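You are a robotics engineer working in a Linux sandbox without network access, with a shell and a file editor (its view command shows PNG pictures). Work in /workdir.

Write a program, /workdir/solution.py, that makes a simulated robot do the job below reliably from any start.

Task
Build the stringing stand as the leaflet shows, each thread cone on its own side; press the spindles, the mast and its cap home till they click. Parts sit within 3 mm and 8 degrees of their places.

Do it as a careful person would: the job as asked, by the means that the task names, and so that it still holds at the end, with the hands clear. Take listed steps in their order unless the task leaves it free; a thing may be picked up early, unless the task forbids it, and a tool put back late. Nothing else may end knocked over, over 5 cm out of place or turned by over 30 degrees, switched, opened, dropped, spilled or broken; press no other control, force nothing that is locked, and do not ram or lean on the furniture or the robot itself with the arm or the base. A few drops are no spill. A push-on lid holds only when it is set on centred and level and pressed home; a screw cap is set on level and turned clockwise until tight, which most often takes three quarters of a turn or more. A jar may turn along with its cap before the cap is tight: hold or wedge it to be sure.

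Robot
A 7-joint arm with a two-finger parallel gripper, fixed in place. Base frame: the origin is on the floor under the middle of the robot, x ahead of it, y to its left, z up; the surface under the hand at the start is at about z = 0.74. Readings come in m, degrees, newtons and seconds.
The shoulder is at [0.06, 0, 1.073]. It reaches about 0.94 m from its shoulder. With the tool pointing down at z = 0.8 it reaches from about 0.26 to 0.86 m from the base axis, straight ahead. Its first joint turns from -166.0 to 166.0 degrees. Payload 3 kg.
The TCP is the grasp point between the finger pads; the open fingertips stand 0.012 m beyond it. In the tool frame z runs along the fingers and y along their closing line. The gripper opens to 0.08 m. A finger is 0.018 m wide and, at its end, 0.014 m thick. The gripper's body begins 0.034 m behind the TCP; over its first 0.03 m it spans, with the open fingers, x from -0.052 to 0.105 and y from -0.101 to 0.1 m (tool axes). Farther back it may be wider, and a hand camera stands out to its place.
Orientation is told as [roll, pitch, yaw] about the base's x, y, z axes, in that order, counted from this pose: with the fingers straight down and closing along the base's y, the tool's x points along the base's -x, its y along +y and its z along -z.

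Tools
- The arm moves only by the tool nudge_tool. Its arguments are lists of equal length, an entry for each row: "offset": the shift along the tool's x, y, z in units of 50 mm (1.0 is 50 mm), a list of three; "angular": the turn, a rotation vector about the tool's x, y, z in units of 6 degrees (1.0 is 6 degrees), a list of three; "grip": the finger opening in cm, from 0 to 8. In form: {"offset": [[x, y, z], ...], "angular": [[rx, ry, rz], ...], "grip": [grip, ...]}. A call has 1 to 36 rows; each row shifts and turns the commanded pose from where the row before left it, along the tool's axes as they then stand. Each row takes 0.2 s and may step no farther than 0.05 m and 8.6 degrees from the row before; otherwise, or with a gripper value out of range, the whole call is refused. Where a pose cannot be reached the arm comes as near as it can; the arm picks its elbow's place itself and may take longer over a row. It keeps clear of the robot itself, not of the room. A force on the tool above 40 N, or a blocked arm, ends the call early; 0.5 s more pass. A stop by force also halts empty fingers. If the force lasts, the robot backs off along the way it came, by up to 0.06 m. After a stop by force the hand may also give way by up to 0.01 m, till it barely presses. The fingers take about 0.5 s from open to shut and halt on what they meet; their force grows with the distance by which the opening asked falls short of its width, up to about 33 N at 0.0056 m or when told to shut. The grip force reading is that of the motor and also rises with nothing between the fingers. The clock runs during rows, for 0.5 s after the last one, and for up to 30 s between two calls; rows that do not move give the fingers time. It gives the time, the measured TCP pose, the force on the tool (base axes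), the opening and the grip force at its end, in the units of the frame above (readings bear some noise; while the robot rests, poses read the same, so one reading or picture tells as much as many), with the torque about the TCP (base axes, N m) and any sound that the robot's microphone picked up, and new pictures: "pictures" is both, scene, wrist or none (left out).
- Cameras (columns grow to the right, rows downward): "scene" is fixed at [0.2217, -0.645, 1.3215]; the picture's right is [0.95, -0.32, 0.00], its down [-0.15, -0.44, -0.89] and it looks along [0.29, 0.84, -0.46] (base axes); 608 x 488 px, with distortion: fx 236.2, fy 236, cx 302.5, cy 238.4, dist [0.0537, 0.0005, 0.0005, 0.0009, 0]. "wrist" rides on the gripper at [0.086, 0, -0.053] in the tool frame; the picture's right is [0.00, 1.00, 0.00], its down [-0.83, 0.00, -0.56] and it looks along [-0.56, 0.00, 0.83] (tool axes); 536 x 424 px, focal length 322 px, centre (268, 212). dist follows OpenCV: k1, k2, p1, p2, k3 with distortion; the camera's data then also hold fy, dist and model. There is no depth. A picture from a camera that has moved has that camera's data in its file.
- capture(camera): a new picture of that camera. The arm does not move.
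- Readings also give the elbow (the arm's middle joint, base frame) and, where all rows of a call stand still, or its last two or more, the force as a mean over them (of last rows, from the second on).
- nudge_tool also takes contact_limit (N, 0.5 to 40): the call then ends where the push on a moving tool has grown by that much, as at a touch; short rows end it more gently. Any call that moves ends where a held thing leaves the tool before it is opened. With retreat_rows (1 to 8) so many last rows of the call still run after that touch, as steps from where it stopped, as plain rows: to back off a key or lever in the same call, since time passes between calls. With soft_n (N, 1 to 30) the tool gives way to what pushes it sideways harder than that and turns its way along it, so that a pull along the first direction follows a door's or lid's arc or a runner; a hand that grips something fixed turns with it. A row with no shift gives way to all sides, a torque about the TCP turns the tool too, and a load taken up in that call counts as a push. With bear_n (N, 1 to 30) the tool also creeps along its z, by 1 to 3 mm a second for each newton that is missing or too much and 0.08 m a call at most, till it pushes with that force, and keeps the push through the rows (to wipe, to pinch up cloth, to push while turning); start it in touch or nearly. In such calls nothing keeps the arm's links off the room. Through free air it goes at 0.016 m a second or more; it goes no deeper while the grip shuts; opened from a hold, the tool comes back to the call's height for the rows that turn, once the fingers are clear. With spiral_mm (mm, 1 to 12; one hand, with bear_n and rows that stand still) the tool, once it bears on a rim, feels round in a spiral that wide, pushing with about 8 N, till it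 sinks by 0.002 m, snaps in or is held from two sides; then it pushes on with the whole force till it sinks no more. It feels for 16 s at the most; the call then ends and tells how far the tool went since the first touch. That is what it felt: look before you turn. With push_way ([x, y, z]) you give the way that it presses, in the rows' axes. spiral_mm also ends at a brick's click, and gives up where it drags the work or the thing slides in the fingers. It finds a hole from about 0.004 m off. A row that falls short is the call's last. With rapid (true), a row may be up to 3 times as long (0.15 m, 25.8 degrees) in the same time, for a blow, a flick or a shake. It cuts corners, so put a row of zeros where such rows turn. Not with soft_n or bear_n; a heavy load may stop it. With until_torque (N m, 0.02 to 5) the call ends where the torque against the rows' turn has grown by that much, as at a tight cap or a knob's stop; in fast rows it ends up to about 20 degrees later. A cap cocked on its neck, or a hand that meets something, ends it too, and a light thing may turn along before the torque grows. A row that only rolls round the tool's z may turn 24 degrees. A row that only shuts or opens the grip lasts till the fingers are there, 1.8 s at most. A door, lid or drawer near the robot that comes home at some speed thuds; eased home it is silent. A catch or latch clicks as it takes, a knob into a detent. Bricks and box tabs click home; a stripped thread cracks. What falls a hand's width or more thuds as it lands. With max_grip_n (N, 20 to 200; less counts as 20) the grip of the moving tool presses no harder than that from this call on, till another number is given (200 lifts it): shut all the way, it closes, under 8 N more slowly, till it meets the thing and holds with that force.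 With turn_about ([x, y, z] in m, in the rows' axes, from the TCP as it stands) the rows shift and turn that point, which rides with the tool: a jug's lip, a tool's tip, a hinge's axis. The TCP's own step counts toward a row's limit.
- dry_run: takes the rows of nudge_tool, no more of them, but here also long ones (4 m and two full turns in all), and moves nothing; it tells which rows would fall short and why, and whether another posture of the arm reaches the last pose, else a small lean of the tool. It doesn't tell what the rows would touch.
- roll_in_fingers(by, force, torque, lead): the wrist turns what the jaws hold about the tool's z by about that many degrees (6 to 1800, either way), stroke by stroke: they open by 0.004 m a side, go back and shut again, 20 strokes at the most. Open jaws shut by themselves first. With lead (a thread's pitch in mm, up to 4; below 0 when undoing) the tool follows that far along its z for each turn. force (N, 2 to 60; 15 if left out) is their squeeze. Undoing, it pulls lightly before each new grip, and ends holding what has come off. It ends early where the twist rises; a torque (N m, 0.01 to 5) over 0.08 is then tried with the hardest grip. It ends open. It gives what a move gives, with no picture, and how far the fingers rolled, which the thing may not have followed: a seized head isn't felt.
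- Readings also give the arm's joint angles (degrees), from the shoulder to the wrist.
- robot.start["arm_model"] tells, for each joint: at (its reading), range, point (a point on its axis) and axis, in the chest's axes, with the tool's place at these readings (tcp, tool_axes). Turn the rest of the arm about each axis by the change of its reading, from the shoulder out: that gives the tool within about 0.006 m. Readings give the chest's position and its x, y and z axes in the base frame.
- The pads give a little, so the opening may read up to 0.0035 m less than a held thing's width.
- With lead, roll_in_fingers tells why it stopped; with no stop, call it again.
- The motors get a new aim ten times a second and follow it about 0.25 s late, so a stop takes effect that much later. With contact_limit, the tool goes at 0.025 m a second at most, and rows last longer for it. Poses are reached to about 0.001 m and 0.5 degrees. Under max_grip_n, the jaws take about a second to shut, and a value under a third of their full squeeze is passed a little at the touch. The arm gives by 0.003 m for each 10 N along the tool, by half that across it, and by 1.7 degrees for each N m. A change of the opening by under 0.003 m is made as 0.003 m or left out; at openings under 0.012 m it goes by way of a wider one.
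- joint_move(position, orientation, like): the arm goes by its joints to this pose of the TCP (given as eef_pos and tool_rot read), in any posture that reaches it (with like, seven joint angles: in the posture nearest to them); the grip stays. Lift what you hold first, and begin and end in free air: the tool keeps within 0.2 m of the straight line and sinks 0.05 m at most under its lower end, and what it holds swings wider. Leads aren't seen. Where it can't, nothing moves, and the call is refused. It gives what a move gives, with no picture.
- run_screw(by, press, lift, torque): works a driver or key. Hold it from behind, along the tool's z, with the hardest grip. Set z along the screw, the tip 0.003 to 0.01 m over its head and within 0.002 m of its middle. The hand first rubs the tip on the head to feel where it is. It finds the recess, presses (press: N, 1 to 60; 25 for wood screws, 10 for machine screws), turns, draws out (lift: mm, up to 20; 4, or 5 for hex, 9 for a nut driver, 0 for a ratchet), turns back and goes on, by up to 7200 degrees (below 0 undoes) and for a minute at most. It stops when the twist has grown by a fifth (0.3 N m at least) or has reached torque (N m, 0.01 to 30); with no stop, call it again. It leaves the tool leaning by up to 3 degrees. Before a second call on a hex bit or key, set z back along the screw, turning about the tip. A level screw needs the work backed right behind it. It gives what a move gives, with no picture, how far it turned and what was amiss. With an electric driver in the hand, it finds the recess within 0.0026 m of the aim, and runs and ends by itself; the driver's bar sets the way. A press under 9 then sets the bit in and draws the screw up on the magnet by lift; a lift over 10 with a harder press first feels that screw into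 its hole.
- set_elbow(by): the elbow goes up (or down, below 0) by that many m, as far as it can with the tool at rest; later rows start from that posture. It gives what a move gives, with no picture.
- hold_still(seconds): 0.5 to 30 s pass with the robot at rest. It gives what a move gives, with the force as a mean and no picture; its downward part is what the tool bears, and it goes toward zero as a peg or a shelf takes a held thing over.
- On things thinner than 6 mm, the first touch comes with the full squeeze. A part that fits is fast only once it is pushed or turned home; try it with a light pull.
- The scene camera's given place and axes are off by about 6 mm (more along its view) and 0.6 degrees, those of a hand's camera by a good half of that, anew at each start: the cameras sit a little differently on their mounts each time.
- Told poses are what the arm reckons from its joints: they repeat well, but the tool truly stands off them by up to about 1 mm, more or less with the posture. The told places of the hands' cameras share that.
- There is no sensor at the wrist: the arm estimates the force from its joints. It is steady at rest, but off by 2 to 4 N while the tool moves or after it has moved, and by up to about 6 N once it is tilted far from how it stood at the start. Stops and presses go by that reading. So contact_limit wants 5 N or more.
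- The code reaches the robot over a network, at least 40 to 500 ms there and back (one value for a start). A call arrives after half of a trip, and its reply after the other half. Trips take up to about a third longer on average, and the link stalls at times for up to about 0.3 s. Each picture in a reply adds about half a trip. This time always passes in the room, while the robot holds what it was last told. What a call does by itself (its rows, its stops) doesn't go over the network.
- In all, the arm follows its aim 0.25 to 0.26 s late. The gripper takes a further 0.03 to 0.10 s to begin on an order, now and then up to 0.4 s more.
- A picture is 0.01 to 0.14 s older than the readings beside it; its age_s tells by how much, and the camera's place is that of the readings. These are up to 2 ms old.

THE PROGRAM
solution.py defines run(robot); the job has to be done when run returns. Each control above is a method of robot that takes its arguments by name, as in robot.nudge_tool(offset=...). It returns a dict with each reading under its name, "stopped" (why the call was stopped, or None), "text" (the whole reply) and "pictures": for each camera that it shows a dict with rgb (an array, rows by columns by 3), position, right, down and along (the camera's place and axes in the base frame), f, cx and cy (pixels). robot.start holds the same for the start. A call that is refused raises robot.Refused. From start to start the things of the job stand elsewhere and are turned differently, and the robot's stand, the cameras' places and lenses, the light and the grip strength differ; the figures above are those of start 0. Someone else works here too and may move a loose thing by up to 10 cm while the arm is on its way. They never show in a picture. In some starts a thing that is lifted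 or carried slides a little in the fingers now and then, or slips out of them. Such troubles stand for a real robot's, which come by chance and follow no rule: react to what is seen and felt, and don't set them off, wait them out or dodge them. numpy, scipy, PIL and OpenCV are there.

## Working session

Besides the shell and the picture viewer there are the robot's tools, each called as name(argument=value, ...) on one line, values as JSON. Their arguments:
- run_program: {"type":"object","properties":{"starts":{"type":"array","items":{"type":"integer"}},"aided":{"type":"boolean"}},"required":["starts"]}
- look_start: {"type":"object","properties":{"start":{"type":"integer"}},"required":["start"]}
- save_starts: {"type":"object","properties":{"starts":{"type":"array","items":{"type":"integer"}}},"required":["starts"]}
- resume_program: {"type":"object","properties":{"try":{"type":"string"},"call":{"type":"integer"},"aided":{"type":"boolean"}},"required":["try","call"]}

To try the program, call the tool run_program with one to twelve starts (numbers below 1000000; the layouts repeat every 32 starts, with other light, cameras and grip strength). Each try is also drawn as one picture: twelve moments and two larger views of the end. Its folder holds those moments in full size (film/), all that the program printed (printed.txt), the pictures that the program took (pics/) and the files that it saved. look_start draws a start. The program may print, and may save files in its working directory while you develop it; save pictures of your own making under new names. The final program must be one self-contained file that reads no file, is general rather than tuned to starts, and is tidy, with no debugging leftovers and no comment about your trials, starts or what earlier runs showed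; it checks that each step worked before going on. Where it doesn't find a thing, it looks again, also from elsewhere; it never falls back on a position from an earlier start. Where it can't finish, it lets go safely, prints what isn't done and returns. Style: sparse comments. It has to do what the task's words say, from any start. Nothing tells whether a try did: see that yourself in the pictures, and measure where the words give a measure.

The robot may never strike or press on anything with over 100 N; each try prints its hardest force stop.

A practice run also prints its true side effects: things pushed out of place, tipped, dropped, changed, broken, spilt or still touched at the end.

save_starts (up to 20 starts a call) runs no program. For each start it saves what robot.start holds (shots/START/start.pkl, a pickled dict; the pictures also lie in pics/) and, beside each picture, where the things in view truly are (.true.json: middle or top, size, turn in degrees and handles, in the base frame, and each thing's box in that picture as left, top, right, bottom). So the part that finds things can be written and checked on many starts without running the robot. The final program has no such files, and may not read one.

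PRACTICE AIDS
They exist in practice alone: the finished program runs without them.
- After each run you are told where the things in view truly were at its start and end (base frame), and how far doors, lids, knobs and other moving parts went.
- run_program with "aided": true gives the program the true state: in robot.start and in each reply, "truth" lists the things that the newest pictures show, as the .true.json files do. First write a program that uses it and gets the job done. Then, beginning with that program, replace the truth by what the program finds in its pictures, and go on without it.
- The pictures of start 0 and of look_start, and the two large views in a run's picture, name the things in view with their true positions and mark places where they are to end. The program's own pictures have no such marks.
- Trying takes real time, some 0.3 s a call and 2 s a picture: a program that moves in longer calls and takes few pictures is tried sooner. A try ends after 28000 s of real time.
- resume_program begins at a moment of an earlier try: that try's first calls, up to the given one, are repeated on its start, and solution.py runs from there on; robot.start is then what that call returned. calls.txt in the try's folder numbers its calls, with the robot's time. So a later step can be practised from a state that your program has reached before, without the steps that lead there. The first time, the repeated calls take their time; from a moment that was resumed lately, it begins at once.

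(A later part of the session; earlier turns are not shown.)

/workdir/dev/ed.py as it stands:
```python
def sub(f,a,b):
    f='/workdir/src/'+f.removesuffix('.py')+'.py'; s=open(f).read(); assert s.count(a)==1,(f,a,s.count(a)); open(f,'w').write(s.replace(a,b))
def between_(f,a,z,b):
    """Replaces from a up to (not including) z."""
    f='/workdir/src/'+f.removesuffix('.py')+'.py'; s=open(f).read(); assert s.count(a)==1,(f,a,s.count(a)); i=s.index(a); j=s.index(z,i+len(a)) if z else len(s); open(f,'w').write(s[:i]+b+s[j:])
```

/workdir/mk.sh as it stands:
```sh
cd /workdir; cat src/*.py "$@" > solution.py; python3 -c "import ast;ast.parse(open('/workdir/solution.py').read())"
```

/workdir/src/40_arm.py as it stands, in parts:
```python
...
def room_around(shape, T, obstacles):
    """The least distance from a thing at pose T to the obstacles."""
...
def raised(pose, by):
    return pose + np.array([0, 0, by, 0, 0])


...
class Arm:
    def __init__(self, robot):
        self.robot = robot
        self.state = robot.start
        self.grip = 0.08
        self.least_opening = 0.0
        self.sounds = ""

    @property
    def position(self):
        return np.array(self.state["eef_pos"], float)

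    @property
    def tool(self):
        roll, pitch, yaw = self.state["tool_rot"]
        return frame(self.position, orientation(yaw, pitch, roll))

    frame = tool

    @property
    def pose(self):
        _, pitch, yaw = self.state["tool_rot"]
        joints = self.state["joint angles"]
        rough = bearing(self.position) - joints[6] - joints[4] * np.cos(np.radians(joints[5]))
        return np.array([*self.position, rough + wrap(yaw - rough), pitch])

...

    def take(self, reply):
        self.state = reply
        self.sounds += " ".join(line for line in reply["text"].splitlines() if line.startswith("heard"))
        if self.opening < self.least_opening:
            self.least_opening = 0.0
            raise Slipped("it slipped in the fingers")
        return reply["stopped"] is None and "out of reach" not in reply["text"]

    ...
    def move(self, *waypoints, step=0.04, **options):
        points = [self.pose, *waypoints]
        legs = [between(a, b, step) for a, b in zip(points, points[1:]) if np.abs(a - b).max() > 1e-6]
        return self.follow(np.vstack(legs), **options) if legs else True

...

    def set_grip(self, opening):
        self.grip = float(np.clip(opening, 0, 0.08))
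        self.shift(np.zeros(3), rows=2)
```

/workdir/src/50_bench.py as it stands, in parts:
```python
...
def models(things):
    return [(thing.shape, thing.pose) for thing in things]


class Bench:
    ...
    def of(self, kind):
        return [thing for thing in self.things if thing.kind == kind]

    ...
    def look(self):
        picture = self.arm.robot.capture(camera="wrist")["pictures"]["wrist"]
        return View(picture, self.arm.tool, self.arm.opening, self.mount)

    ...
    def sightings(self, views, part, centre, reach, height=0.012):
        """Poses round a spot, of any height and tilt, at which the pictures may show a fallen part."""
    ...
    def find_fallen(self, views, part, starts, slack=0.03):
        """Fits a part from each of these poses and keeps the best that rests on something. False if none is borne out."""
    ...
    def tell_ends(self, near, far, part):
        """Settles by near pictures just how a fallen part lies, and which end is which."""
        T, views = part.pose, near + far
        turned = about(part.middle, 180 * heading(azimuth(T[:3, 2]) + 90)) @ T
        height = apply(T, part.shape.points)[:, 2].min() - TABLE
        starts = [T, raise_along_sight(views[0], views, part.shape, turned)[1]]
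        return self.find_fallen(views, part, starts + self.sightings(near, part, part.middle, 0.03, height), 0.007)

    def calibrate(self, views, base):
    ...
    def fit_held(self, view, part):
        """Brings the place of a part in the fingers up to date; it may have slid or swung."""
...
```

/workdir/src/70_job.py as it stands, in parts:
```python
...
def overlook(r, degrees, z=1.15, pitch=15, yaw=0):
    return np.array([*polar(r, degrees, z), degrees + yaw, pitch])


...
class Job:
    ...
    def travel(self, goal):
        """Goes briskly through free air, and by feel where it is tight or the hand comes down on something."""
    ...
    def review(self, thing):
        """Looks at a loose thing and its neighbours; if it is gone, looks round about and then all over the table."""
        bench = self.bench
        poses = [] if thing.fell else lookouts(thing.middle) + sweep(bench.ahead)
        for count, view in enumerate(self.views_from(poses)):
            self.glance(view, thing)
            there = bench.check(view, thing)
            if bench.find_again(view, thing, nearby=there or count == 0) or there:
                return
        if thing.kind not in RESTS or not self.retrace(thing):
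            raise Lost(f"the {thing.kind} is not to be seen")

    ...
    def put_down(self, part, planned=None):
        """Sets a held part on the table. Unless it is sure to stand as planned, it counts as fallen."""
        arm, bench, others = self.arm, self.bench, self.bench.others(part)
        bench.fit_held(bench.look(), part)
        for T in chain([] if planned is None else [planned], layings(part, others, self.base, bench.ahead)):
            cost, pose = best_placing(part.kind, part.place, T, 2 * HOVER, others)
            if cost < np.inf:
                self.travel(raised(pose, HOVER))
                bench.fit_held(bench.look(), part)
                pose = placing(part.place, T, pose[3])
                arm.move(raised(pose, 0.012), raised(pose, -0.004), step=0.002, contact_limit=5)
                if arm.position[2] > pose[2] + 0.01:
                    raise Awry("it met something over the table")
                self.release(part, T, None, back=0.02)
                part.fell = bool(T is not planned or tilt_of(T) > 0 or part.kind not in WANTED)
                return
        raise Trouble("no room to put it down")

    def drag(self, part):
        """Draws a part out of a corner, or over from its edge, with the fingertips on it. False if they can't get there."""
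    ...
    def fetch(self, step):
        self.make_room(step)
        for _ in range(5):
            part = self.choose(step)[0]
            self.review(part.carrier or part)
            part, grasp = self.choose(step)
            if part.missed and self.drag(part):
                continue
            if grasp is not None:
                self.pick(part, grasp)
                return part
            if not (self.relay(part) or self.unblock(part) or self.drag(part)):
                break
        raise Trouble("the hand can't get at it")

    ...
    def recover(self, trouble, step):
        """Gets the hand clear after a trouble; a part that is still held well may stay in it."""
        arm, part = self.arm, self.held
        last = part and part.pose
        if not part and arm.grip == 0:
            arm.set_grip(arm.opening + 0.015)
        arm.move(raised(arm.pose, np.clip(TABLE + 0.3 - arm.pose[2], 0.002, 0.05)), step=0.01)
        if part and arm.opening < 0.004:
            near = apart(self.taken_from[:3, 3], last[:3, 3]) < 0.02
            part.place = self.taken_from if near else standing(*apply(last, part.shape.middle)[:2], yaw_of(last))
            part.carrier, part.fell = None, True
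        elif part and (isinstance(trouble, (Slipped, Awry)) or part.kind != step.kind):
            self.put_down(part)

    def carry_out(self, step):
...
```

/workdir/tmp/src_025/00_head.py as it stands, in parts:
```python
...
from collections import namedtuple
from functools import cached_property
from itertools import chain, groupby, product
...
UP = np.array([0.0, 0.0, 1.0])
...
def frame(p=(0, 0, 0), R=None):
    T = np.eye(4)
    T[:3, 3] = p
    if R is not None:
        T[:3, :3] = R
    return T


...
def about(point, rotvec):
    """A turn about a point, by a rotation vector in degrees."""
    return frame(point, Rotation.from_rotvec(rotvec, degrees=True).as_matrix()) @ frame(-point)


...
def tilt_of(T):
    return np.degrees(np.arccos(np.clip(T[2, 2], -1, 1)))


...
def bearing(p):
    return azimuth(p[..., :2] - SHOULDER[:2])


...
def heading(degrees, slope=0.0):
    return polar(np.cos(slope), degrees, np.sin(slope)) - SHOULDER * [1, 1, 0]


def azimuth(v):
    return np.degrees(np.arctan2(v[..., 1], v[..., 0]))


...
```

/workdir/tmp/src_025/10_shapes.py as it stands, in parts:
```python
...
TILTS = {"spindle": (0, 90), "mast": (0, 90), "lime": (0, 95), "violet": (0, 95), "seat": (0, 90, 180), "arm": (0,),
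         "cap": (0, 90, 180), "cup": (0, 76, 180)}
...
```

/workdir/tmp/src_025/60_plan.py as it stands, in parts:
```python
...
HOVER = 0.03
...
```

```bash
cd /workdir && cat dev/st_stand.py; OMP_NUM_THREADS=1 python3 dev/st_stand.py | tail -60; ls runs | tail -30
```

```text
import re,glob
for f in sorted(glob.glob('/workdir/runs/02[345]_start*/log.txt')):
    L=[l.strip() for l in open(f)]; run=f.split('/')[-2]
    for i,l in enumerate(L):
        m=re.match(r'> release (mast|spindle)\[(\S+) (\S+) (\S+) y\S+ t(\S+)\] \[.* t0.0\] None',l)
        if not m: continue
        j=i
        while not L[j].startswith('> put_down'): j-=1
        k=j
        while not L[k].startswith('> pick'): k-=1
        moves=[x for x in L[j:i] if x.startswith('#')]
        P=lambda x:re.search(r'\] \[(\S+), (\S+), (\S+)\]',x)
        views=[re.search(r'view(\d+).*-> (\S+)',x).groups() for x in L[j:i] if x.startswith('fit_held')]
        res=next((x for x in L[i:] if x.startswith('choose') and 'tell' not in x and L[L.index(x,i)-1].startswith(('<','tell'))),'')
        te=next((x for x in L[i:] if x.startswith('tell_ends')),'')
        t=re.search(r't([\d.]+)\] ->',te)
        pk=re.search(r't([\d.]+)\] \(.* p(\S+)\)',L[k])
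        oo='OOR' if any('out of reach' in x for x in L[i:i+4]) else ''
        print(run,m[1],'from t%s p%s'%pk.groups(),'hover p',P(moves[-2])[2],'end p',P(moves[-1])[2],'roll',P(moves[-1])[1],'z',m[4],'tcp',re.search(r', (\S+)\] \[',moves[-1])[1],'stop' if 'stopped' in moves[-1] else '-',views,oo,'=>',t and t[1])
024_start118 spindle from t89.9 p40.0 hover p -49.3 end p -49.3 roll -1.7 z 0.7780 tcp 0.8571 stop [('150', '0.6691'), ('153', '0.5983')]  => 0.1
024_start127 spindle from t90.1 p45.0 hover p -44.1 end p -44.9 roll -0.2 z 0.7403 tcp 0.7926 stop [('117', '0.6267'), ('122', '0.4952')]  => 91.7
024_start127 mast from t89.9 p40.0 hover p -47.5 end p -51.9 roll -0.3 z 0.7406 tcp 0.9116 stop [('320', '0.6866'), ('323', '0.5801')]  => 0.4
024_start74 spindle from t90.2 p50.0 hover p -40.4 end p -40.4 roll 0.1 z 0.7402 tcp 0.8196 stop [('50', '0.7399'), ('53', '0.7274')]  => 0.2
024_start75 spindle from t90.0 p-30.0 hover p 60.2 end p 60.0 roll -0.6 z 0.7396 tcp 0.7902 stop [('78', '0.6044'), ('82', '0.6143')]  => 0.3
024_start75 mast from t103.7 p55.0 hover p -50.2 end p -50.3 roll -0.1 z 0.7386 tcp 0.9075 stop [('247', '0.7859'), ('250', '0.5956')]  => 0.1
024_start76 mast from t98.1 p-35.0 hover p 51.7 end p 51.8 roll 0.4 z 0.7365 tcp 0.8404 - [('260', '0.3399'), ('263', '0.2643')]  => 89.5
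024_start76 mast from t89.4 p40.0 hover p -46.9 end p -51.2 roll 0.8 z 0.7381 tcp 0.9077 stop [('323', '0.6088'), ('326', '0.5057')]  => 89.3
024_start76 mast from t90.0 p40.0 hover p -50.6 end p -51.0 roll -0.1 z 0.7380 tcp 0.9075 - [('417', '0.8026'), ('420', '0.5545')]  => 92.1
024_start76 mast from t89.3 p40.0 hover p -48.9 end p -52.8 roll 0.2 z 0.7397 tcp 0.9073 stop [('479', '0.736'), ('483', '0.5406')]  => 87.5
024_start76 mast from t89.1 p40.0 hover p -48.7 end p -51.0 roll -0.1 z 0.7380 tcp 0.9073 stop [('511', '0.7514'), ('515', '0.6106')]  => 0.2
024_start81 spindle from t89.6 p-30.0 hover p 60.1 end p 58.1 roll -0.4 z 0.7411 tcp 0.8206 stop [('52', '0.7011'), ('55', '0.6208')]  => 0.2
024_start82 mast from t89.8 p40.0 hover p -50.1 end p -51.1 roll -0.2 z 0.7383 tcp 0.8385 stop [('399', '0.6364'), ('402', '0.458')]  => 0.1
025_start118 spindle from t90.3 p-30.0 hover p 59.3 end p 59.3 roll 0.2 z 0.7398 tcp 0.7848 stop [('108', '0.6325'), ('112', '0.5925')]  => 0.2
025_start118 spindle from t0.1 p15.0 hover p 14.9 end p 14.9 roll -0.2 z 0.7402 tcp 0.8202 stop [('190', '0.6176'), ('193', '0.5573')]  => None
025_start74 spindle from t90.1 p35.0 hover p -55.3 end p -55.3 roll 0.1 z 0.7402 tcp 0.8187 stop [('138', '0.6745'), ('141', '0.5825')]  => 0.2
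025_start74 spindle from t0.2 p15.0 hover p 14.6 end p 14.7 roll -0.2 z 0.7394 tcp 0.8375 stop [('246', '0.6731'), ('249', '0.6843')]  => 0.1
025_start74 mast from t0.0 p10.0 hover p 10.1 end p 10.0 roll -0.1 z 0.7404 tcp 0.9332 stop [('416', '0.5295'), ('419', '0.3412')]  => 90.9
025_start74 mast from t90.0 p40.0 hover p -50.9 end p -50.4 roll 0.0 z 0.7418 tcp 0.8158 stop [('478', '0.5584'), ('481', '0.4297')]  => 0.2
025_start74 mast from t90.0 p-30.0 hover p 59.6 end p 55.8 roll -0.2 z 0.7366 tcp 0.908 - [('591', '0.536'), ('595', '0.5569')]  => 86.0
025_start74 mast from t85.4 p35.0 hover p -50.1 end p -51.0 roll 0.4 z 0.7408 tcp 0.8159 stop [('622', '0.5446'), ('628', '0.3514')] OOR => 90.8
025_start74 mast from t89.9 p-30.0 hover p 59.9 end p 58.9 roll -0.1 z 0.7376 tcp 0.907 - [('688', '0.565'), ('691', '0.5367')]  => 85.5
025_start74 mast from t90.2 p35.0 hover p -54.3 end p -54.3 roll 0.0 z 0.7398 tcp 0.8153 stop [('752', '0.5515'), ('755', '0.4692')]  => 0.3
025_start79 spindle from t89.8 p35.0 hover p -54.2 end p -54.8 roll 0.7 z 0.7400 tcp 0.8191 stop [('99', '0.5726'), ('102', '0.6699')]  => 0.1
025_start80 spindle from t89.6 p35.0 hover p -54.2 end p -54.7 roll 0.0 z 0.7401 tcp 0.8188 stop [('56', '0.6588'), ('60', '0.5818')]  => 0.3
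025_start81 spindle from t89.7 p-30.0 hover p 60.0 end p 60.5 roll 0.1 z 0.7410 tcp 0.8198 stop [('96', '0.6891'), ('99', '0.6242')]  => 0.4
025_start82 mast from t90.0 p35.0 hover p -54.7 end p -57.1 roll -0.1 z 0.7401 tcp 0.8136 stop [('286', '0.569'), ('289', '0.4506')]  => 91.6
025_start82 mast from t89.3 p40.0 hover p -54.3 end p -54.5 roll 0.6 z 0.7405 tcp 0.8142 stop [('324', '0.4939'), ('327', '0.4711')]  => 87.5
025_start82 mast from t86.4 p35.0 hover p -51.1 end p -58.3 roll -0.5 z 0.7424 tcp 0.8142 stop [('355', '0.4411'), ('359', '0.5124')]  => 89.4
025_start82 mast from t87.2 p40.0 hover p -49.7 end p -51.1 roll 0.2 z 0.7392 tcp 0.8169 - [('387', '0.5546'), ('391', '0.4853')]  => 98.2
025_start82 mast from t80.9 p30.0 hover p -53.0 end p -57.7 roll 0.2 z 0.7423 tcp 0.8165 stop [('419', '0.5337'), ('423', '0.5007')]  => 87.7
025_start82 mast from t87.3 p40.0 hover p -48.6 end p -50.2 roll 0.0 z 0.7387 tcp 0.815 stop [('451', '0.5706'), ('455', '0.4341')]  => 80.9
025_start82 mast from t79.4 p30.0 hover p -47.7 end p -49.4 roll 0.3 z 0.7402 tcp 0.816 stop [('483', '0.4904'), ('487', '0.4333')]  => 92.0
025_start82 mast from t90.1 p40.0 hover p -53.9 end p -53.7 roll -0.4 z 0.7402 tcp 0.8138 stop [('516', '0.5164'), ('519', '0.4703')]  => 91.7
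025_start82 mast from t89.3 p40.0 hover p -50.9 end p -51.9 roll -0.8 z 0.7407 tcp 0.8174 - [('547', '0.5362'), ('551', '0.5106')]  => 82.0
025_start82 mast from t81.1 p30.0 hover p -52.1 end p -54.0 roll 0.2 z 0.7395 tcp 0.8169 stop [('579', '0.5421'), ('583', '0.5037')]  => 87.2
025_start82 mast from t86.2 p35.0 hover p -51.1 end p -51.7 roll 0.0 z 0.7409 tcp 0.8152 stop [('611', '0.4189'), ('615', '0.457')]  => 92.3
025_start82 mast from t90.0 p40.0 hover p -50.3 end p -52.5 roll 0.2 z 0.7400 tcp 0.8141 stop [('643', '0.5599'), ('646', '0.523')]  => 91.7
025_start82 mast from t89.3 p40.0 hover p -48.6 end p -50.6 roll -0.3 z 0.7392 tcp 0.8145 stop [('675', '0.4477'), ('679', '0.5229')]  => 0.2
025_start84 spindle from t89.7 p-30.0 hover p 60.5 end p 60.1 roll 0.1 z 0.7399 tcp 0.8012 stop [('52', '0.6025'), ('55', '0.6004')]  => 0.3
025_start85 mast from t69.3 p15.0 hover p -51.1 end p -56.9 roll 0.5 z 0.7362 tcp 0.8747 - [('279', '0.6277'), ('284', '0.6222')]  => 88.7
025_start85 mast from t90.6 p40.0 hover p -50.9 end p -52.0 roll -0.3 z 0.7414 tcp 0.8625 stop [('312', '0.61'), ('315', '0.5659')]  => 92.5
025_start85 mast from t90.5 p40.0 hover p -51.3 end p -51.4 roll -0.3 z 0.7378 tcp 0.8638 stop [('349', '0.6044'), ('352', '0.4926')]  => 90.0
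025_start85 mast from t90.3 p35.0 hover p -55.1 end p -55.5 roll 0.7 z 0.7416 tcp 0.8153 stop [('380', '0.5043'), ('384', '0.462')]  => 90.8
025_start85 mast from t89.7 p40.0 hover p -52.8 end p -53.9 roll 0.0 z 0.7406 tcp 0.8132 stop [('412', '0.584'), ('416', '0.5699')]  => 91.9
025_start85 mast from t89.7 p40.0 hover p -50.5 end p -59.3 roll -0.1 z 0.7421 tcp 0.8132 stop [('444', '0.4822'), ('448', '0.5515')]  => 87.6
025_start85 mast from t89.6 p40.0 hover p -49.9 end p -49.9 roll -0.4 z 0.7413 tcp 0.8146 stop [('476', '0.4913'), ('480', '0.4838')]  => 0.3
025_start88 mast from t89.2 p35.0 hover p -52.5 end p -54.5 roll -0.1 z 0.7401 tcp 0.8149 stop [('252', '0.4749'), ('255', '0.5195')]  => 0.2
023_start106
023_start107
023_start108
023_start109
023_start118
023_start127
024_start118
024_start127
024_start74
024_start75
024_start76
024_start77
024_start78
024_start79
024_start80
024_start81
024_start82
024_start83
025_start118
025_start74
025_start76
025_start79
025_start80
025_start81
025_start82
025_start84
025_start85
025_start87
025_start88
025_start89
```

```bash
cd /workdir && cp -r src tmp/src_026a && grep -n "^#23[0-9] \|^#24[0-5] " runs/021_start30/log.txt | cut -c1-220; sed -n 230,245p runs/021_start30/calls.txt | cut -c1-200; for f in runs/02[1245]_start*/log.txt; do python3 - "$f" <<'E'
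import re,sys
j=[float(m[1]) for m in re.finditer(r'j3=(\S+)',open(sys.argv[1]).read())]
oor=open(sys.argv[1]).read().count('out of reach')
print(sys.argv[1][5:-8],max(j,key=abs),j[-1],oor,end=' | ')
E
done
```

```text
230 478.7 s nudge_tool
231 478.9 s capture
232 482.7 s nudge_tool
233 483.9 s nudge_tool
234 485.2 s nudge_tool
235 486.8 s nudge_tool
236 487.0 s capture
237 492.8 s nudge_tool
238 493.0 s capture
021_start20 27.4 27.4 0 | 021_start21 23.5 6.3 0 | 021_start22 48.9 46.9 0 | 021_start23 -21.3 -21.3 0 | 021_start25 44.3 44.3 0 | 021_start26 44.9 39.9 0 | 021_start27 -50.6 -50.6 0 | 021_start28 34.7 11.9 0 | 021_start29 -39.4 -21.4 0 | 021_start30 147.9 46.7 0 | 021_start31 32.8 23.0 0 | 021_start54 44.9 22.4 0 | 022_start64 -33.8 -12.6 0 | 022_start65 27.0 -0.2 0 | 022_start66 -45.3 -33.0 0 | 022_start67 19.3 -2.8 0 | 022_start68 -36.3 0.8 0 | 022_start69 22.8 0.1 0 | 022_start70 -25.3 7.3 0 | 022_start71 29.5 -5.0 0 | 022_start72 -37.3 -37.3 0 | 022_start73 30.7 11.0 0 | 022_start86 -30.3 13.7 0 | 022_start95 42.5 24.6 0 | 024_start118 -34.7 -15.6 0 | 024_start127 125.9 64.1 0 | 024_start74 42.3 -0.1 4 | 024_start75 -37.3 4.4 0 | 024_start76 64.1 37.7 0 | 024_start77 -80.7 -80.7 0 | 024_start78 -118.1 -116.2 0 | 024_start79 30.6 30.6 0 | 024_start80 -40.8 23.8 0 | 024_start81 65.8 59.6 0 | 024_start82 64.1 31.6 0 | 024_start83 -99.6 -84.7 1 | 025_start118 -33.4 5.9 0 | 025_start74 126.4 76.4 10 | 025_start76 41.1 18.2 0 | 025_start79 63.1 36.2 0 | 025_start80 131.8 131.8 0 | 025_start81 53.6 53.6 0 | 025_start82 84.3 44.2 0 | 025_start84 133.6 125.2 0 | 025_start85 131.5 110.3 5 | 025_start87 42.5 42.5 3 | 025_start88 -51.8 28.7 0 | 025_start89 34.0 32.4 0 | 
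```

```bash
cd /workdir && grep -n "out of reach" runs/025_start8[57]/log.txt runs/025_start74/log.txt runs/024_start74/log.txt runs/024_start83/log.txt | cut -c1-330; grep -n "j3=1[0-9][0-9]" runs/021_start30/log.txt | cut -c1-200 | head -30
```

```text
runs/025_start85/log.txt:618:            #344 t901.8 x22 [0.5798, -0.3028, 1.0028] [-0.1, -49.4, 61.2] F[-0.8, 2.7, -1.7] w0.0146 j3=90.5 j5=99.3  out of reach, approached as far as the arm can: row 20 (row 20: joint 1 at its end (1 is at the shoulder); short by 0.004 m and 2.0 degrees)
runs/025_start85/log.txt:945:            #542 t1543.3 x21 [0.337, -0.4709, 1.1011] [-0.3, 14.6, -22.9] F[0.1, -1.5, -0.9] w0.0796 j3=92.3 j5=22.3  out of reach, approached as far as the arm can: row 7 (row 7: joint 1 at its end (1 is at the shoulder); short by 0.002 m and 4.0 degrees)
runs/025_start85/log.txt:950:            #543 t1548.0 x7 [0.2665, -0.4298, 0.9525] [0.1, 14.7, -58.7] F[0.6, -0.1, -2.4] w0.0796 j3=92.3 j5=42.9  out of reach, approached as far as the arm can: row 7 (row 7: joint 1 at its end (1 is at the shoulder); short by 0.029 m and 6.0 degrees)
runs/025_start85/log.txt:956:            #547 t1558.2 x23 [0.2569, -0.422, 0.9276] [0.0, 15.0, -58.1] F[0.4, -0.9, -2.4] w0.0796 j3=92.2 j5=50.5  out of reach, approached as far as the arm can: row 14 (row 14: joint 1 at its end (1 is at the shoulder); short by 0.001 m and 5.0 degrees)
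runs/025_start85/log.txt:966:              #548 t1566.5 x25 [0.2572, -0.4216, 0.9684] [0.3, 16.4, -79.0] F[0.8, -0.5, -0.2] w0.0361 j3=90.6 j5=39.6  out of reach, approached as far as the arm can: row 6 (row 6: joint 1 at its end (1 is at the shoulder); short by 0.002 m and 4.0 degrees)
runs/025_start87/log.txt:385:    #198 t386.4 x11 [0.7125, -0.3078, 1.0462] [0.0, 19.9, 12.8] F[-0.7, -0.1, 0.2] w0.0147 j3=-19.0 j5=3.6  out of reach, approached as far as the arm can: row 6 (row 6: the arm is stretched; short by 0.02 m and 2.0 degrees)
runs/025_start87/log.txt:387:    #199 t387.7 x3 [0.7116, -0.3032, 1.046] [0.3, 20.2, 12.4] F[-0.9, -0.7, 3.1] w0.0268 j3=-19.0 j5=4.1  out of reach, approached as far as the arm can: row 1 (row 1: the arm is stretched; short by 0.045 m and 8.0 degrees) heard: thud
runs/025_start87/log.txt:388:    #200 t390.1 x6 [0.7095, -0.302, 1.0612] [-0.3, 20.0, 12.2] F[-1.0, -0.2, -0.4] w0.0 j3=-18.7 j5=3.3  out of reach, approached as far as the arm can: row 6 (row 6: the arm is stretched; short by 0.005 m and 0.0 degrees)
runs/025_start74/log.txt:105:    #53 t146.3 x8 [0.4194, -0.573, 0.954] [-0.1, 36.1, -30.8] F[1.6, 1.8, -1.3] w0.012 j3=-2.6 j5=-12.5  out of reach, approached as far as the arm can: row 7 (row 7: the arm is stretched; short by 0.014 m and 2.0 degrees)
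runs/025_start74/log.txt:107:    #54 t147.6 x3 [0.4234, -0.5668, 0.9539] [-0.3, 36.7, -31.9] F[1.3, 2.2, -1.4] w0.0247 j3=-3.6 j5=-11.4  out of reach, approached as far as the arm can: row 1 (row 1: the arm is stretched; short by 0.042 m and 7.0 degrees) heard: thud
runs/025_start74/log.txt:108:    #55 t149.9 x6 [0.4219, -0.5646, 0.9705] [0.1, 36.5, -32.0] F[0.9, 1.5, -2.9] w0.0 j3=-8.4 j5=-7.2  out of reach, approached as far as the arm can: row 6 (row 6: the arm is stretched; short by 0.004 m and 0.0 degrees)
runs/025_start74/log.txt:111:    #56 t151.4 x6 [0.4209, -0.5626, 0.9864] [0.1, 36.4, -32.0] F[1.3, 1.4, -4.4] w0.0 j3=-12.9 j5=-3.9  out of reach, approached as far as the arm can: row 3 (row 3: the arm is stretched; short by 0.009 m and 0.0 degrees)
runs/025_start74/log.txt:1019:            #587 t1661.7 x1 [0.5068, -0.1857, 0.7596] [-0.3, -29.5, -28.4] F[1.7, 1.4, -2.4] w0.0374 j3=-8.9 j5=0.9  out of reach, approached as far as the arm can: row 1 (row 1: joint 6 at its end (1 is at the shoulder); short by 0.005 m and 0.0 degrees)
runs/025_start74/log.txt:1083:            #631 t1823.5 x19 [0.6216, -0.245, 0.9154] [0.0, -51.0, 156.3] F[2.2, 1.5, -4.7] w0.0268 j3=-2.1 j5=1.8  out of reach, approached as far as the arm can: row 14 (row 14: the arm is stretched; short by 0.009 m and 0.0 degrees)
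runs/025_start74/log.txt:1322:        #781 t2415.2 x13 [0.4744, -0.4156, 1.0465] [-0.3, 14.9, -36.6] F[1.5, 0.4, -2.6] w0.0146 j3=92.4 j5=46.5  out of reach, approached as far as the arm can: row 10 (row 10: joint 1 at its end (1 is at the shoulder); short by 0.004 m and 0.0 degrees)
runs/025_start74/log.txt:1333:        #785 t2420.7 x5 [0.463, -0.4075, 1.1276] [0.1, 14.8, -44.9] F[0.2, 1.2, -3.2] w0.0146 j3=92.8 j5=37.2  out of reach, approached as far as the arm can: row 1 (row 1: joint 1 at its end (1 is at the shoulder); short by 0.026 m and 2.0 degrees)
runs/025_start74/log.txt:1344:        #789 t2425.3 x5 [0.4667, -0.4069, 1.1233] [-0.2, 14.9, -44.2] F[1.2, 0.8, -3.7] w0.0146 j3=94.4 j5=36.1  out of reach, approached as far as the arm can: row 1 (row 1: joint 1 at its end (1 is at the shoulder); short by 0.02 m and 1.0 degrees)
runs/025_start74/log.txt:1355:        #793 t2430.1 x5 [0.4646, -0.408, 1.1236] [0.1, 14.5, -44.6] F[2.2, 1.0, -3.0] w0.0146 j3=93.0 j5=37.6  out of reach, approached as far as the arm can: row 1 (row 1: joint 1 at its end (1 is at the shoulder); short by 0.02 m and 1.0 degrees)
runs/024_start74/log.txt:588:    #107 t345.6 x8 [0.4211, -0.5697, 0.9541] [-0.3, 36.5, -31.0] F[2.7, 2.5, -2.8] w0.0122 j3=18.1 j5=-30.1  out of reach, approached as far as the arm can: row 7 (row 7: the arm is stretched; short by 0.01 m and 2.0 degrees)
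runs/024_start74/log.txt:590:    #108 t347.5 x3 [0.4287, -0.5599, 0.9547] [-0.5, 36.8, -33.1] F[1.7, 1.9, -0.8] w0.0253 j3=13.2 j5=-24.4  out of reach, approached as far as the arm can: row 1 (row 1: the arm is stretched; short by 0.037 m and 6.0 degrees) heard: thud, thud
runs/024_start74/log.txt:591:    #109 t349.5 x6 [0.4271, -0.5577, 0.9664] [0.1, 37.0, -33.2] F[2.9, 0.7, -4.4] w0.0 j3=6.3 j5=-18.4  out of reach, approached as far as the arm can: row 5 (row 5: the arm is stretched; short by 0.005 m and 0.0 degrees)
runs/024_start74/log.txt:594:    #110 t350.8 x6 [0.4266, -0.5568, 0.9774] [0.1, 36.8, -33.2] F[1.3, 0.4, -1.9] w0.0 j3=3.6 j5=-16.1  out of reach, approached as far as the arm can: row 2 (row 2: the arm is stretched; short by 0.006 m and 0.0 degrees)
runs/024_start83/log.txt:1114:    #320 t638.5 x21 [0.5276, 0.3864, 1.03] [-0.4, 62.0, 73.9] F[-2.2, -0.7, 1.0] w0.0505 j3=-19.7 j5=-20.6  out of reach, approached as far as the arm can: row 14 (row 14: the arm is stretched; short by 0.01 m and 7.0 degrees)
451:        #226 t471.0 x22 [0.2338, 0.3863, 0.8624] [0.1, -24.7, 42.0] F[-1.4, 0.1, -0.1] w0.0507 j3=117.1 j5=13.2 
452:        #227 t474.1 x12 [0.2335, 0.3878, 0.8111] [0.0, -24.7, 42.0] F[-0.8, -0.2, 0.4] w0.0507 j3=141.6 j5=0.8 
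457:      #229 t477.8 x5 [0.2328, 0.3876, 0.7917] [0.2, -25.1, 41.4] F[-1.6, -2.9, -1.7] w0.0507 j3=145.4 j5=-0.5 
458:      #230 t478.7 x1 [0.2334, 0.3874, 0.7862] [0.2, -25.1, 41.4] F[-0.5, 0.3, -0.6] w0.0507 j3=146.2 j5=-1.0 
464:      #232 t482.7 x8 [0.2337, 0.3878, 0.776] [0.2, -25.1, 41.4] F[-0.4, -0.3, -0.2] w0.0507 j3=147.8 j5=-1.7 
465:      #233 t483.9 x2 [0.2336, 0.3876, 0.7741] [0.2, -25.1, 41.4] F[-1.5, -0.9, 1.6] w0.0507 j3=147.9 j5=-1.8 stopped in row 2: the force on the tool changed by as much as was asked; the commanded 
467:      #234 t485.2 x2 [0.2336, 0.3877, 0.7741] [0.2, -25.1, 41.4] F[-1.1, -1.1, 0.0] w0.0627 j3=147.9 j5=-1.9 
468:      #235 t486.8 x4 [0.2333, 0.387, 0.8102] [-0.3, -25.3, 41.6] F[-0.6, 0.0, -0.8] w0.0627 j3=140.4 j5=1.3 
```

```bash
cd /workdir && cat > tmp/e1.py <<'E'
exec(open('/workdir/dev/ed.py').read())
sub('70_job','''        arm, bench, others = self.arm, self.bench, self.bench.others(part)
        bench.fit_held(bench.look(), part)
        for T in chain(''','''        def measure():
            # How the long mast lay tells its lean in the fingers better than a picture does.
            if planned is None or part.kind != "mast":
                bench.fit_held(bench.look(), part)

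        arm, bench, others = self.arm, self.bench, self.bench.others(part)
        measure()
        for T in chain(''')
sub('70_job','''                self.travel(raised(pose, HOVER))
                bench.fit_held(bench.look(), part)
''','''                self.travel(raised(pose, HOVER))
                measure()
''')
sub('70_job','''        elif part and (isinstance(trouble, (Slipped, Awry)) or part.kind != step.kind):
            self.put_down(part)
''','''        elif part:
            arm.least_opening = arm.opening - 0.004
            if isinstance(trouble, Awry if part.kind == "mast" else (Slipped, Awry)) or part.kind != step.kind:
                self.put_down(part)
            else:
                self.bench.fit_held(self.bench.look(), part)
''')
sub('70_job','''            if part.missed and self.drag(part):
                continue
''','''            covered = room_around(part.shape, frame(UP * 0.04) @ part.pose, models(self.bench.of("leaflet"))) < 0
            if (part.missed or covered) and self.drag(part):
                continue
''')
sub('70_job','''        bench = self.bench
        poses = [] if thing.fell''','''        bench = self.bench
        if self.arm.twisted and not self.held:
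            self.travel(overlook(0.5, bench.ahead))
            self.arm.untwist()
        poses = [] if thing.fell''')
sub('40_arm','''    def take(self, reply):
''','''    @property
    def twisted(self):
        return abs(self.state["joint angles"][2]) > 60

    def take(self, reply):
''')
sub('40_arm','''    def set_grip(self, opening):
''','''    def untwist(self):
        """Brings the shoulder's joints back to their plain posture; the tool ends where it is."""
        joints, ahead = self.state["joint angles"], float(bearing(self.position))
        with suppress(self.robot.Refused):
            self.take(self.robot.joint_move(position=self.state["eef_pos"], orientation=self.state["tool_rot"],
                                            like=[ahead, 0, 0, joints[3], 0, joints[5], ahead - float(self.pose[3])]))

    def set_grip(self, opening):
''')
sub('00_head','from functools','from contextlib import suppress\nfrom functools')
sub('50_bench','''        return self.find_fallen(views, part, starts + self.sightings(near, part, part.middle, 0.03, height), 0.007)
''','''        found = self.find_fallen(views, part, starts + self.sightings(near, part, part.middle, 0.03, height), 0.007)
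        off = min((tilt - tilt_of(part.pose) for tilt in TILTS[part.kind]), key=abs)
        if abs(off) < 1.5:
            part.place = about(part.middle, off * heading(azimuth(part.pose[:3, 2]) + 90)) @ part.pose
        return found
''')
E
python3 tmp/e1.py && cat > dev/exp_untwist.py <<'E'

def run(robot):
    arm = Arm(robot)
    print(arm.state["joint angles"], arm.pose)
    arm.grip = 0.08
    arm.move(raised(arm.pose, 0.25))
    print(arm.state["joint angles"], arm.pose)
    arm.move(overlook(0.5, bearing(arm.position) - 20))
    print(arm.state["joint angles"], arm.pose, arm.twisted)
    arm.untwist()
    print(arm.state["text"])
    print(arm.state["joint angles"], arm.pose, arm.twisted)
    arm.move(overlook(0.6, bearing(arm.position) + 20))
    print(arm.state["joint angles"], arm.pose, arm.twisted)
E
sh mk.sh dev/exp_untwist.py; grep -n "j3=1[0-9][0-9]" runs/025_start80/log.txt | cut -c1-160 | tail -4
```

```text
682:    #360 t767.9 x17 [0.4772, -0.0903, 1.1297] [0.1, 14.9, -12.0] F[1.8, 1.4, -1.7] w0.0629 j3=131.8 j5=-13.2 
```

resume_program(try="021_start30", call=235)

```text
start 30: the program ran to its end; ended at 496 s after 4 calls; force stops 0; side effects: none; picture: runs/026_start30/film.png
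truly, at the start (base frame, m): stringing stand base middle [0.261, 0.41, 0.753], turned -50.0 degrees; cone seat middle [0.35, 0.524, 0.751], turned 65.0 degrees; lime thread cone middle [0.589, 0.497, 0.798], turned 61.0 degrees; cone seat middle [0.219, 0.795, 0.751], turned -180.0 degrees; violet thread cone middle [0.327, 0.744, 0.798], turned 64.0 degrees; thread guide arm middle [0.539, 0.319, 0.746], turned 127.0 degrees; small bead cup middle [0.469, 0.607, 0.753], turned 45.0 degrees; cone spindle middle [0.642, 0.422, 0.803], turned -58.0 degrees; cone spindle middle [0.671, 0.375, 0.803], turned -58.0 degrees; square mast middle [0.7, 0.328, 0.85], turned -58.0 degrees; mast cap middle [0.8, 0.417, 0.75], turned -8.0 degrees
truly, at the end (base frame, m): stringing stand base middle [0.261, 0.41, 0.753], turned -50.0 degrees; lime thread cone middle [0.232, 0.477, 0.835], turned 52.0 degrees; violet thread cone middle [0.322, 0.37, 0.835], turned -41.0 degrees; thread guide arm middle [0.277, 0.422, 0.932], turned 130.0 degrees; small bead cup middle [0.235, 0.388, 0.761], turned -24.0 degrees; square mast middle [0.277, 0.423, 0.849], turned 40.0 degrees; mast cap middle [0.277, 0.423, 0.948], turned -76.0 degrees
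[-67.1, -23.3, 140.4, 161.3, 1.3, -20.2, 35.5] [  0.2334   0.3871   0.8102  41.6    -25.3   ]
[20.3, -44.9, 51.0, 156.1, 38.7, 37.0, -0.6] [  0.2335   0.3877   1.0609  41.6    -25.1   ]
[-4.8, -2.0, 49.9, 106.1, 1.2, 90.1, -1.0] [ 0.4082  0.3583  1.1496 45.7    14.9   ] False
time_s: 494.1
eef_pos: [0.4085, 0.3581, 1.1498]
tool_rot: [-0.1, 14.9, 45.8]
ft_force: [-0.7, -1.0, 0.4]
wrist_torque: [0.07, -0.17, 0.19]
gripper_width: 0.0797
finger_force: 0.0
joint angles: [12.2, -1.5, 33.2, 106.1, 0.6, 90.1, -0.5]
elbow: [0.11, 0.0569, 1.3909]
chest position: [0.0, -0.0, 1.0729]
chest axes: [[1.0, 0.0, 0.0], [0.0, 1.0, 0.0], [0.0, 0.0, 1.0]]
[12.2, -1.5, 33.2, 106.1, 0.6, 90.1, -0.5] [ 0.4085  0.3581  1.1498 45.8    14.9   ] False
[32.7, 23.0, 42.5, 79.8, -13.4, 98.0, 9.0] [ 0.3064  0.5477  1.1498 65.7    15.1   ] False
```

```bash
cd /workdir && cat > dev/exp_untwist.py <<'E'

def run(robot):
    arm = Arm(robot)
    print(arm.state["joint angles"], arm.pose)
    arm.move(overlook(0.5, bearing(arm.position)))
    print(arm.state["joint angles"], arm.pose, arm.twisted)
    for _ in range(3):
        arm.untwist()
        print(arm.state["joint angles"], arm.pose, arm.twisted, arm.state["time_s"])
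    arm.move(overlook(0.6, bearing(arm.position) - 20))
    print(arm.state["joint angles"], arm.pose, arm.twisted)
E
sh mk.sh dev/exp_untwist.py
```

```text
(no output)
```

resume_program(try="025_start80", call=360)

```text
start 80: the program ran to its end; ended at 778 s after 5 calls; force stops 0; side effects: none; picture: runs/027_start80/film.png
truly, at the start (base frame, m): stringing stand base middle [0.536, -0.103, 0.753], turned -44.0 degrees; cone seat middle [0.491, 0.314, 0.751], turned -23.0 degrees; lime thread cone middle [0.736, 0.224, 0.798], turned -90.0 degrees; cone seat middle [0.712, 0.117, 0.751], turned -110.0 degrees; violet thread cone middle [0.612, 0.192, 0.798], turned 72.0 degrees; thread guide arm middle [0.512, -0.366, 0.746], turned 160.0 degrees; small bead cup middle [0.733, 0.339, 0.753], turned -118.0 degrees; cone spindle middle [0.715, -0.288, 0.803], turned -69.0 degrees; cone spindle middle [0.734, -0.339, 0.803], turned -69.0 degrees; square mast middle [0.754, -0.391, 0.85], turned -69.0 degrees; mast cap middle [0.702, 0.008, 0.75], turned 6.0 degrees
truly, at the end (base frame, m): stringing stand base middle [0.536, -0.103, 0.753], turned -44.0 degrees; cone seat middle [0.5, -0.04, 0.777], turned -126.0 degrees; lime thread cone middle [0.501, -0.04, 0.835], turned -126.0 degrees; cone seat middle [0.6, -0.137, 0.777], turned -63.0 degrees; violet thread cone middle [0.601, -0.138, 0.835], turned 39.0 degrees; thread guide arm middle [0.55, -0.089, 0.932], turned 136.0 degrees; small bead cup middle [0.511, -0.128, 0.761], turned -167.0 degrees; square mast middle [0.55, -0.088, 0.849], turned 136.0 degrees; mast cap middle [0.55, -0.088, 0.948], turned -53.0 degrees; spindle block middle [0.734, -0.339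, 0.754], turned -69.0 degrees
[-137.5, 21.7, 131.8, 122.3, -13.2, 87.8, 12.9] [  0.4774  -0.0903   1.13   -12.      14.9   ]
[-130.9, 2.4, 119.6, 105.9, -2.1, 90.3, 1.8] [  0.5487  -0.1072   1.1502 -12.5     14.9   ] True
[-19.5, -1.0, 7.3, 105.6, -0.4, 90.5, 0.4] [  0.5489  -0.1073   1.1502 -12.6     15.2   ] False 773.6
[-19.6, -0.9, 7.3, 105.6, -0.4, 90.5, 0.4] [  0.5489  -0.1074   1.1501 -12.7     15.2   ] False 774.8
[-19.6, -0.9, 7.3, 105.6, -0.4, 90.5, 0.4] [  0.5489  -0.1074   1.1501 -12.7     15.2   ] False 775.9
[-29.7, 18.5, -3.3, 79.8, 0.9, 97.0, -0.5] [  0.5671  -0.3221   1.1505 -32.5     15.2   ] False
```

```bash
cd /workdir && sh mk.sh dev/wrap.py dev/dropper.py && python3 -m pyflakes solution.py 2>/dev/null | head
```

```text
(no output)
```

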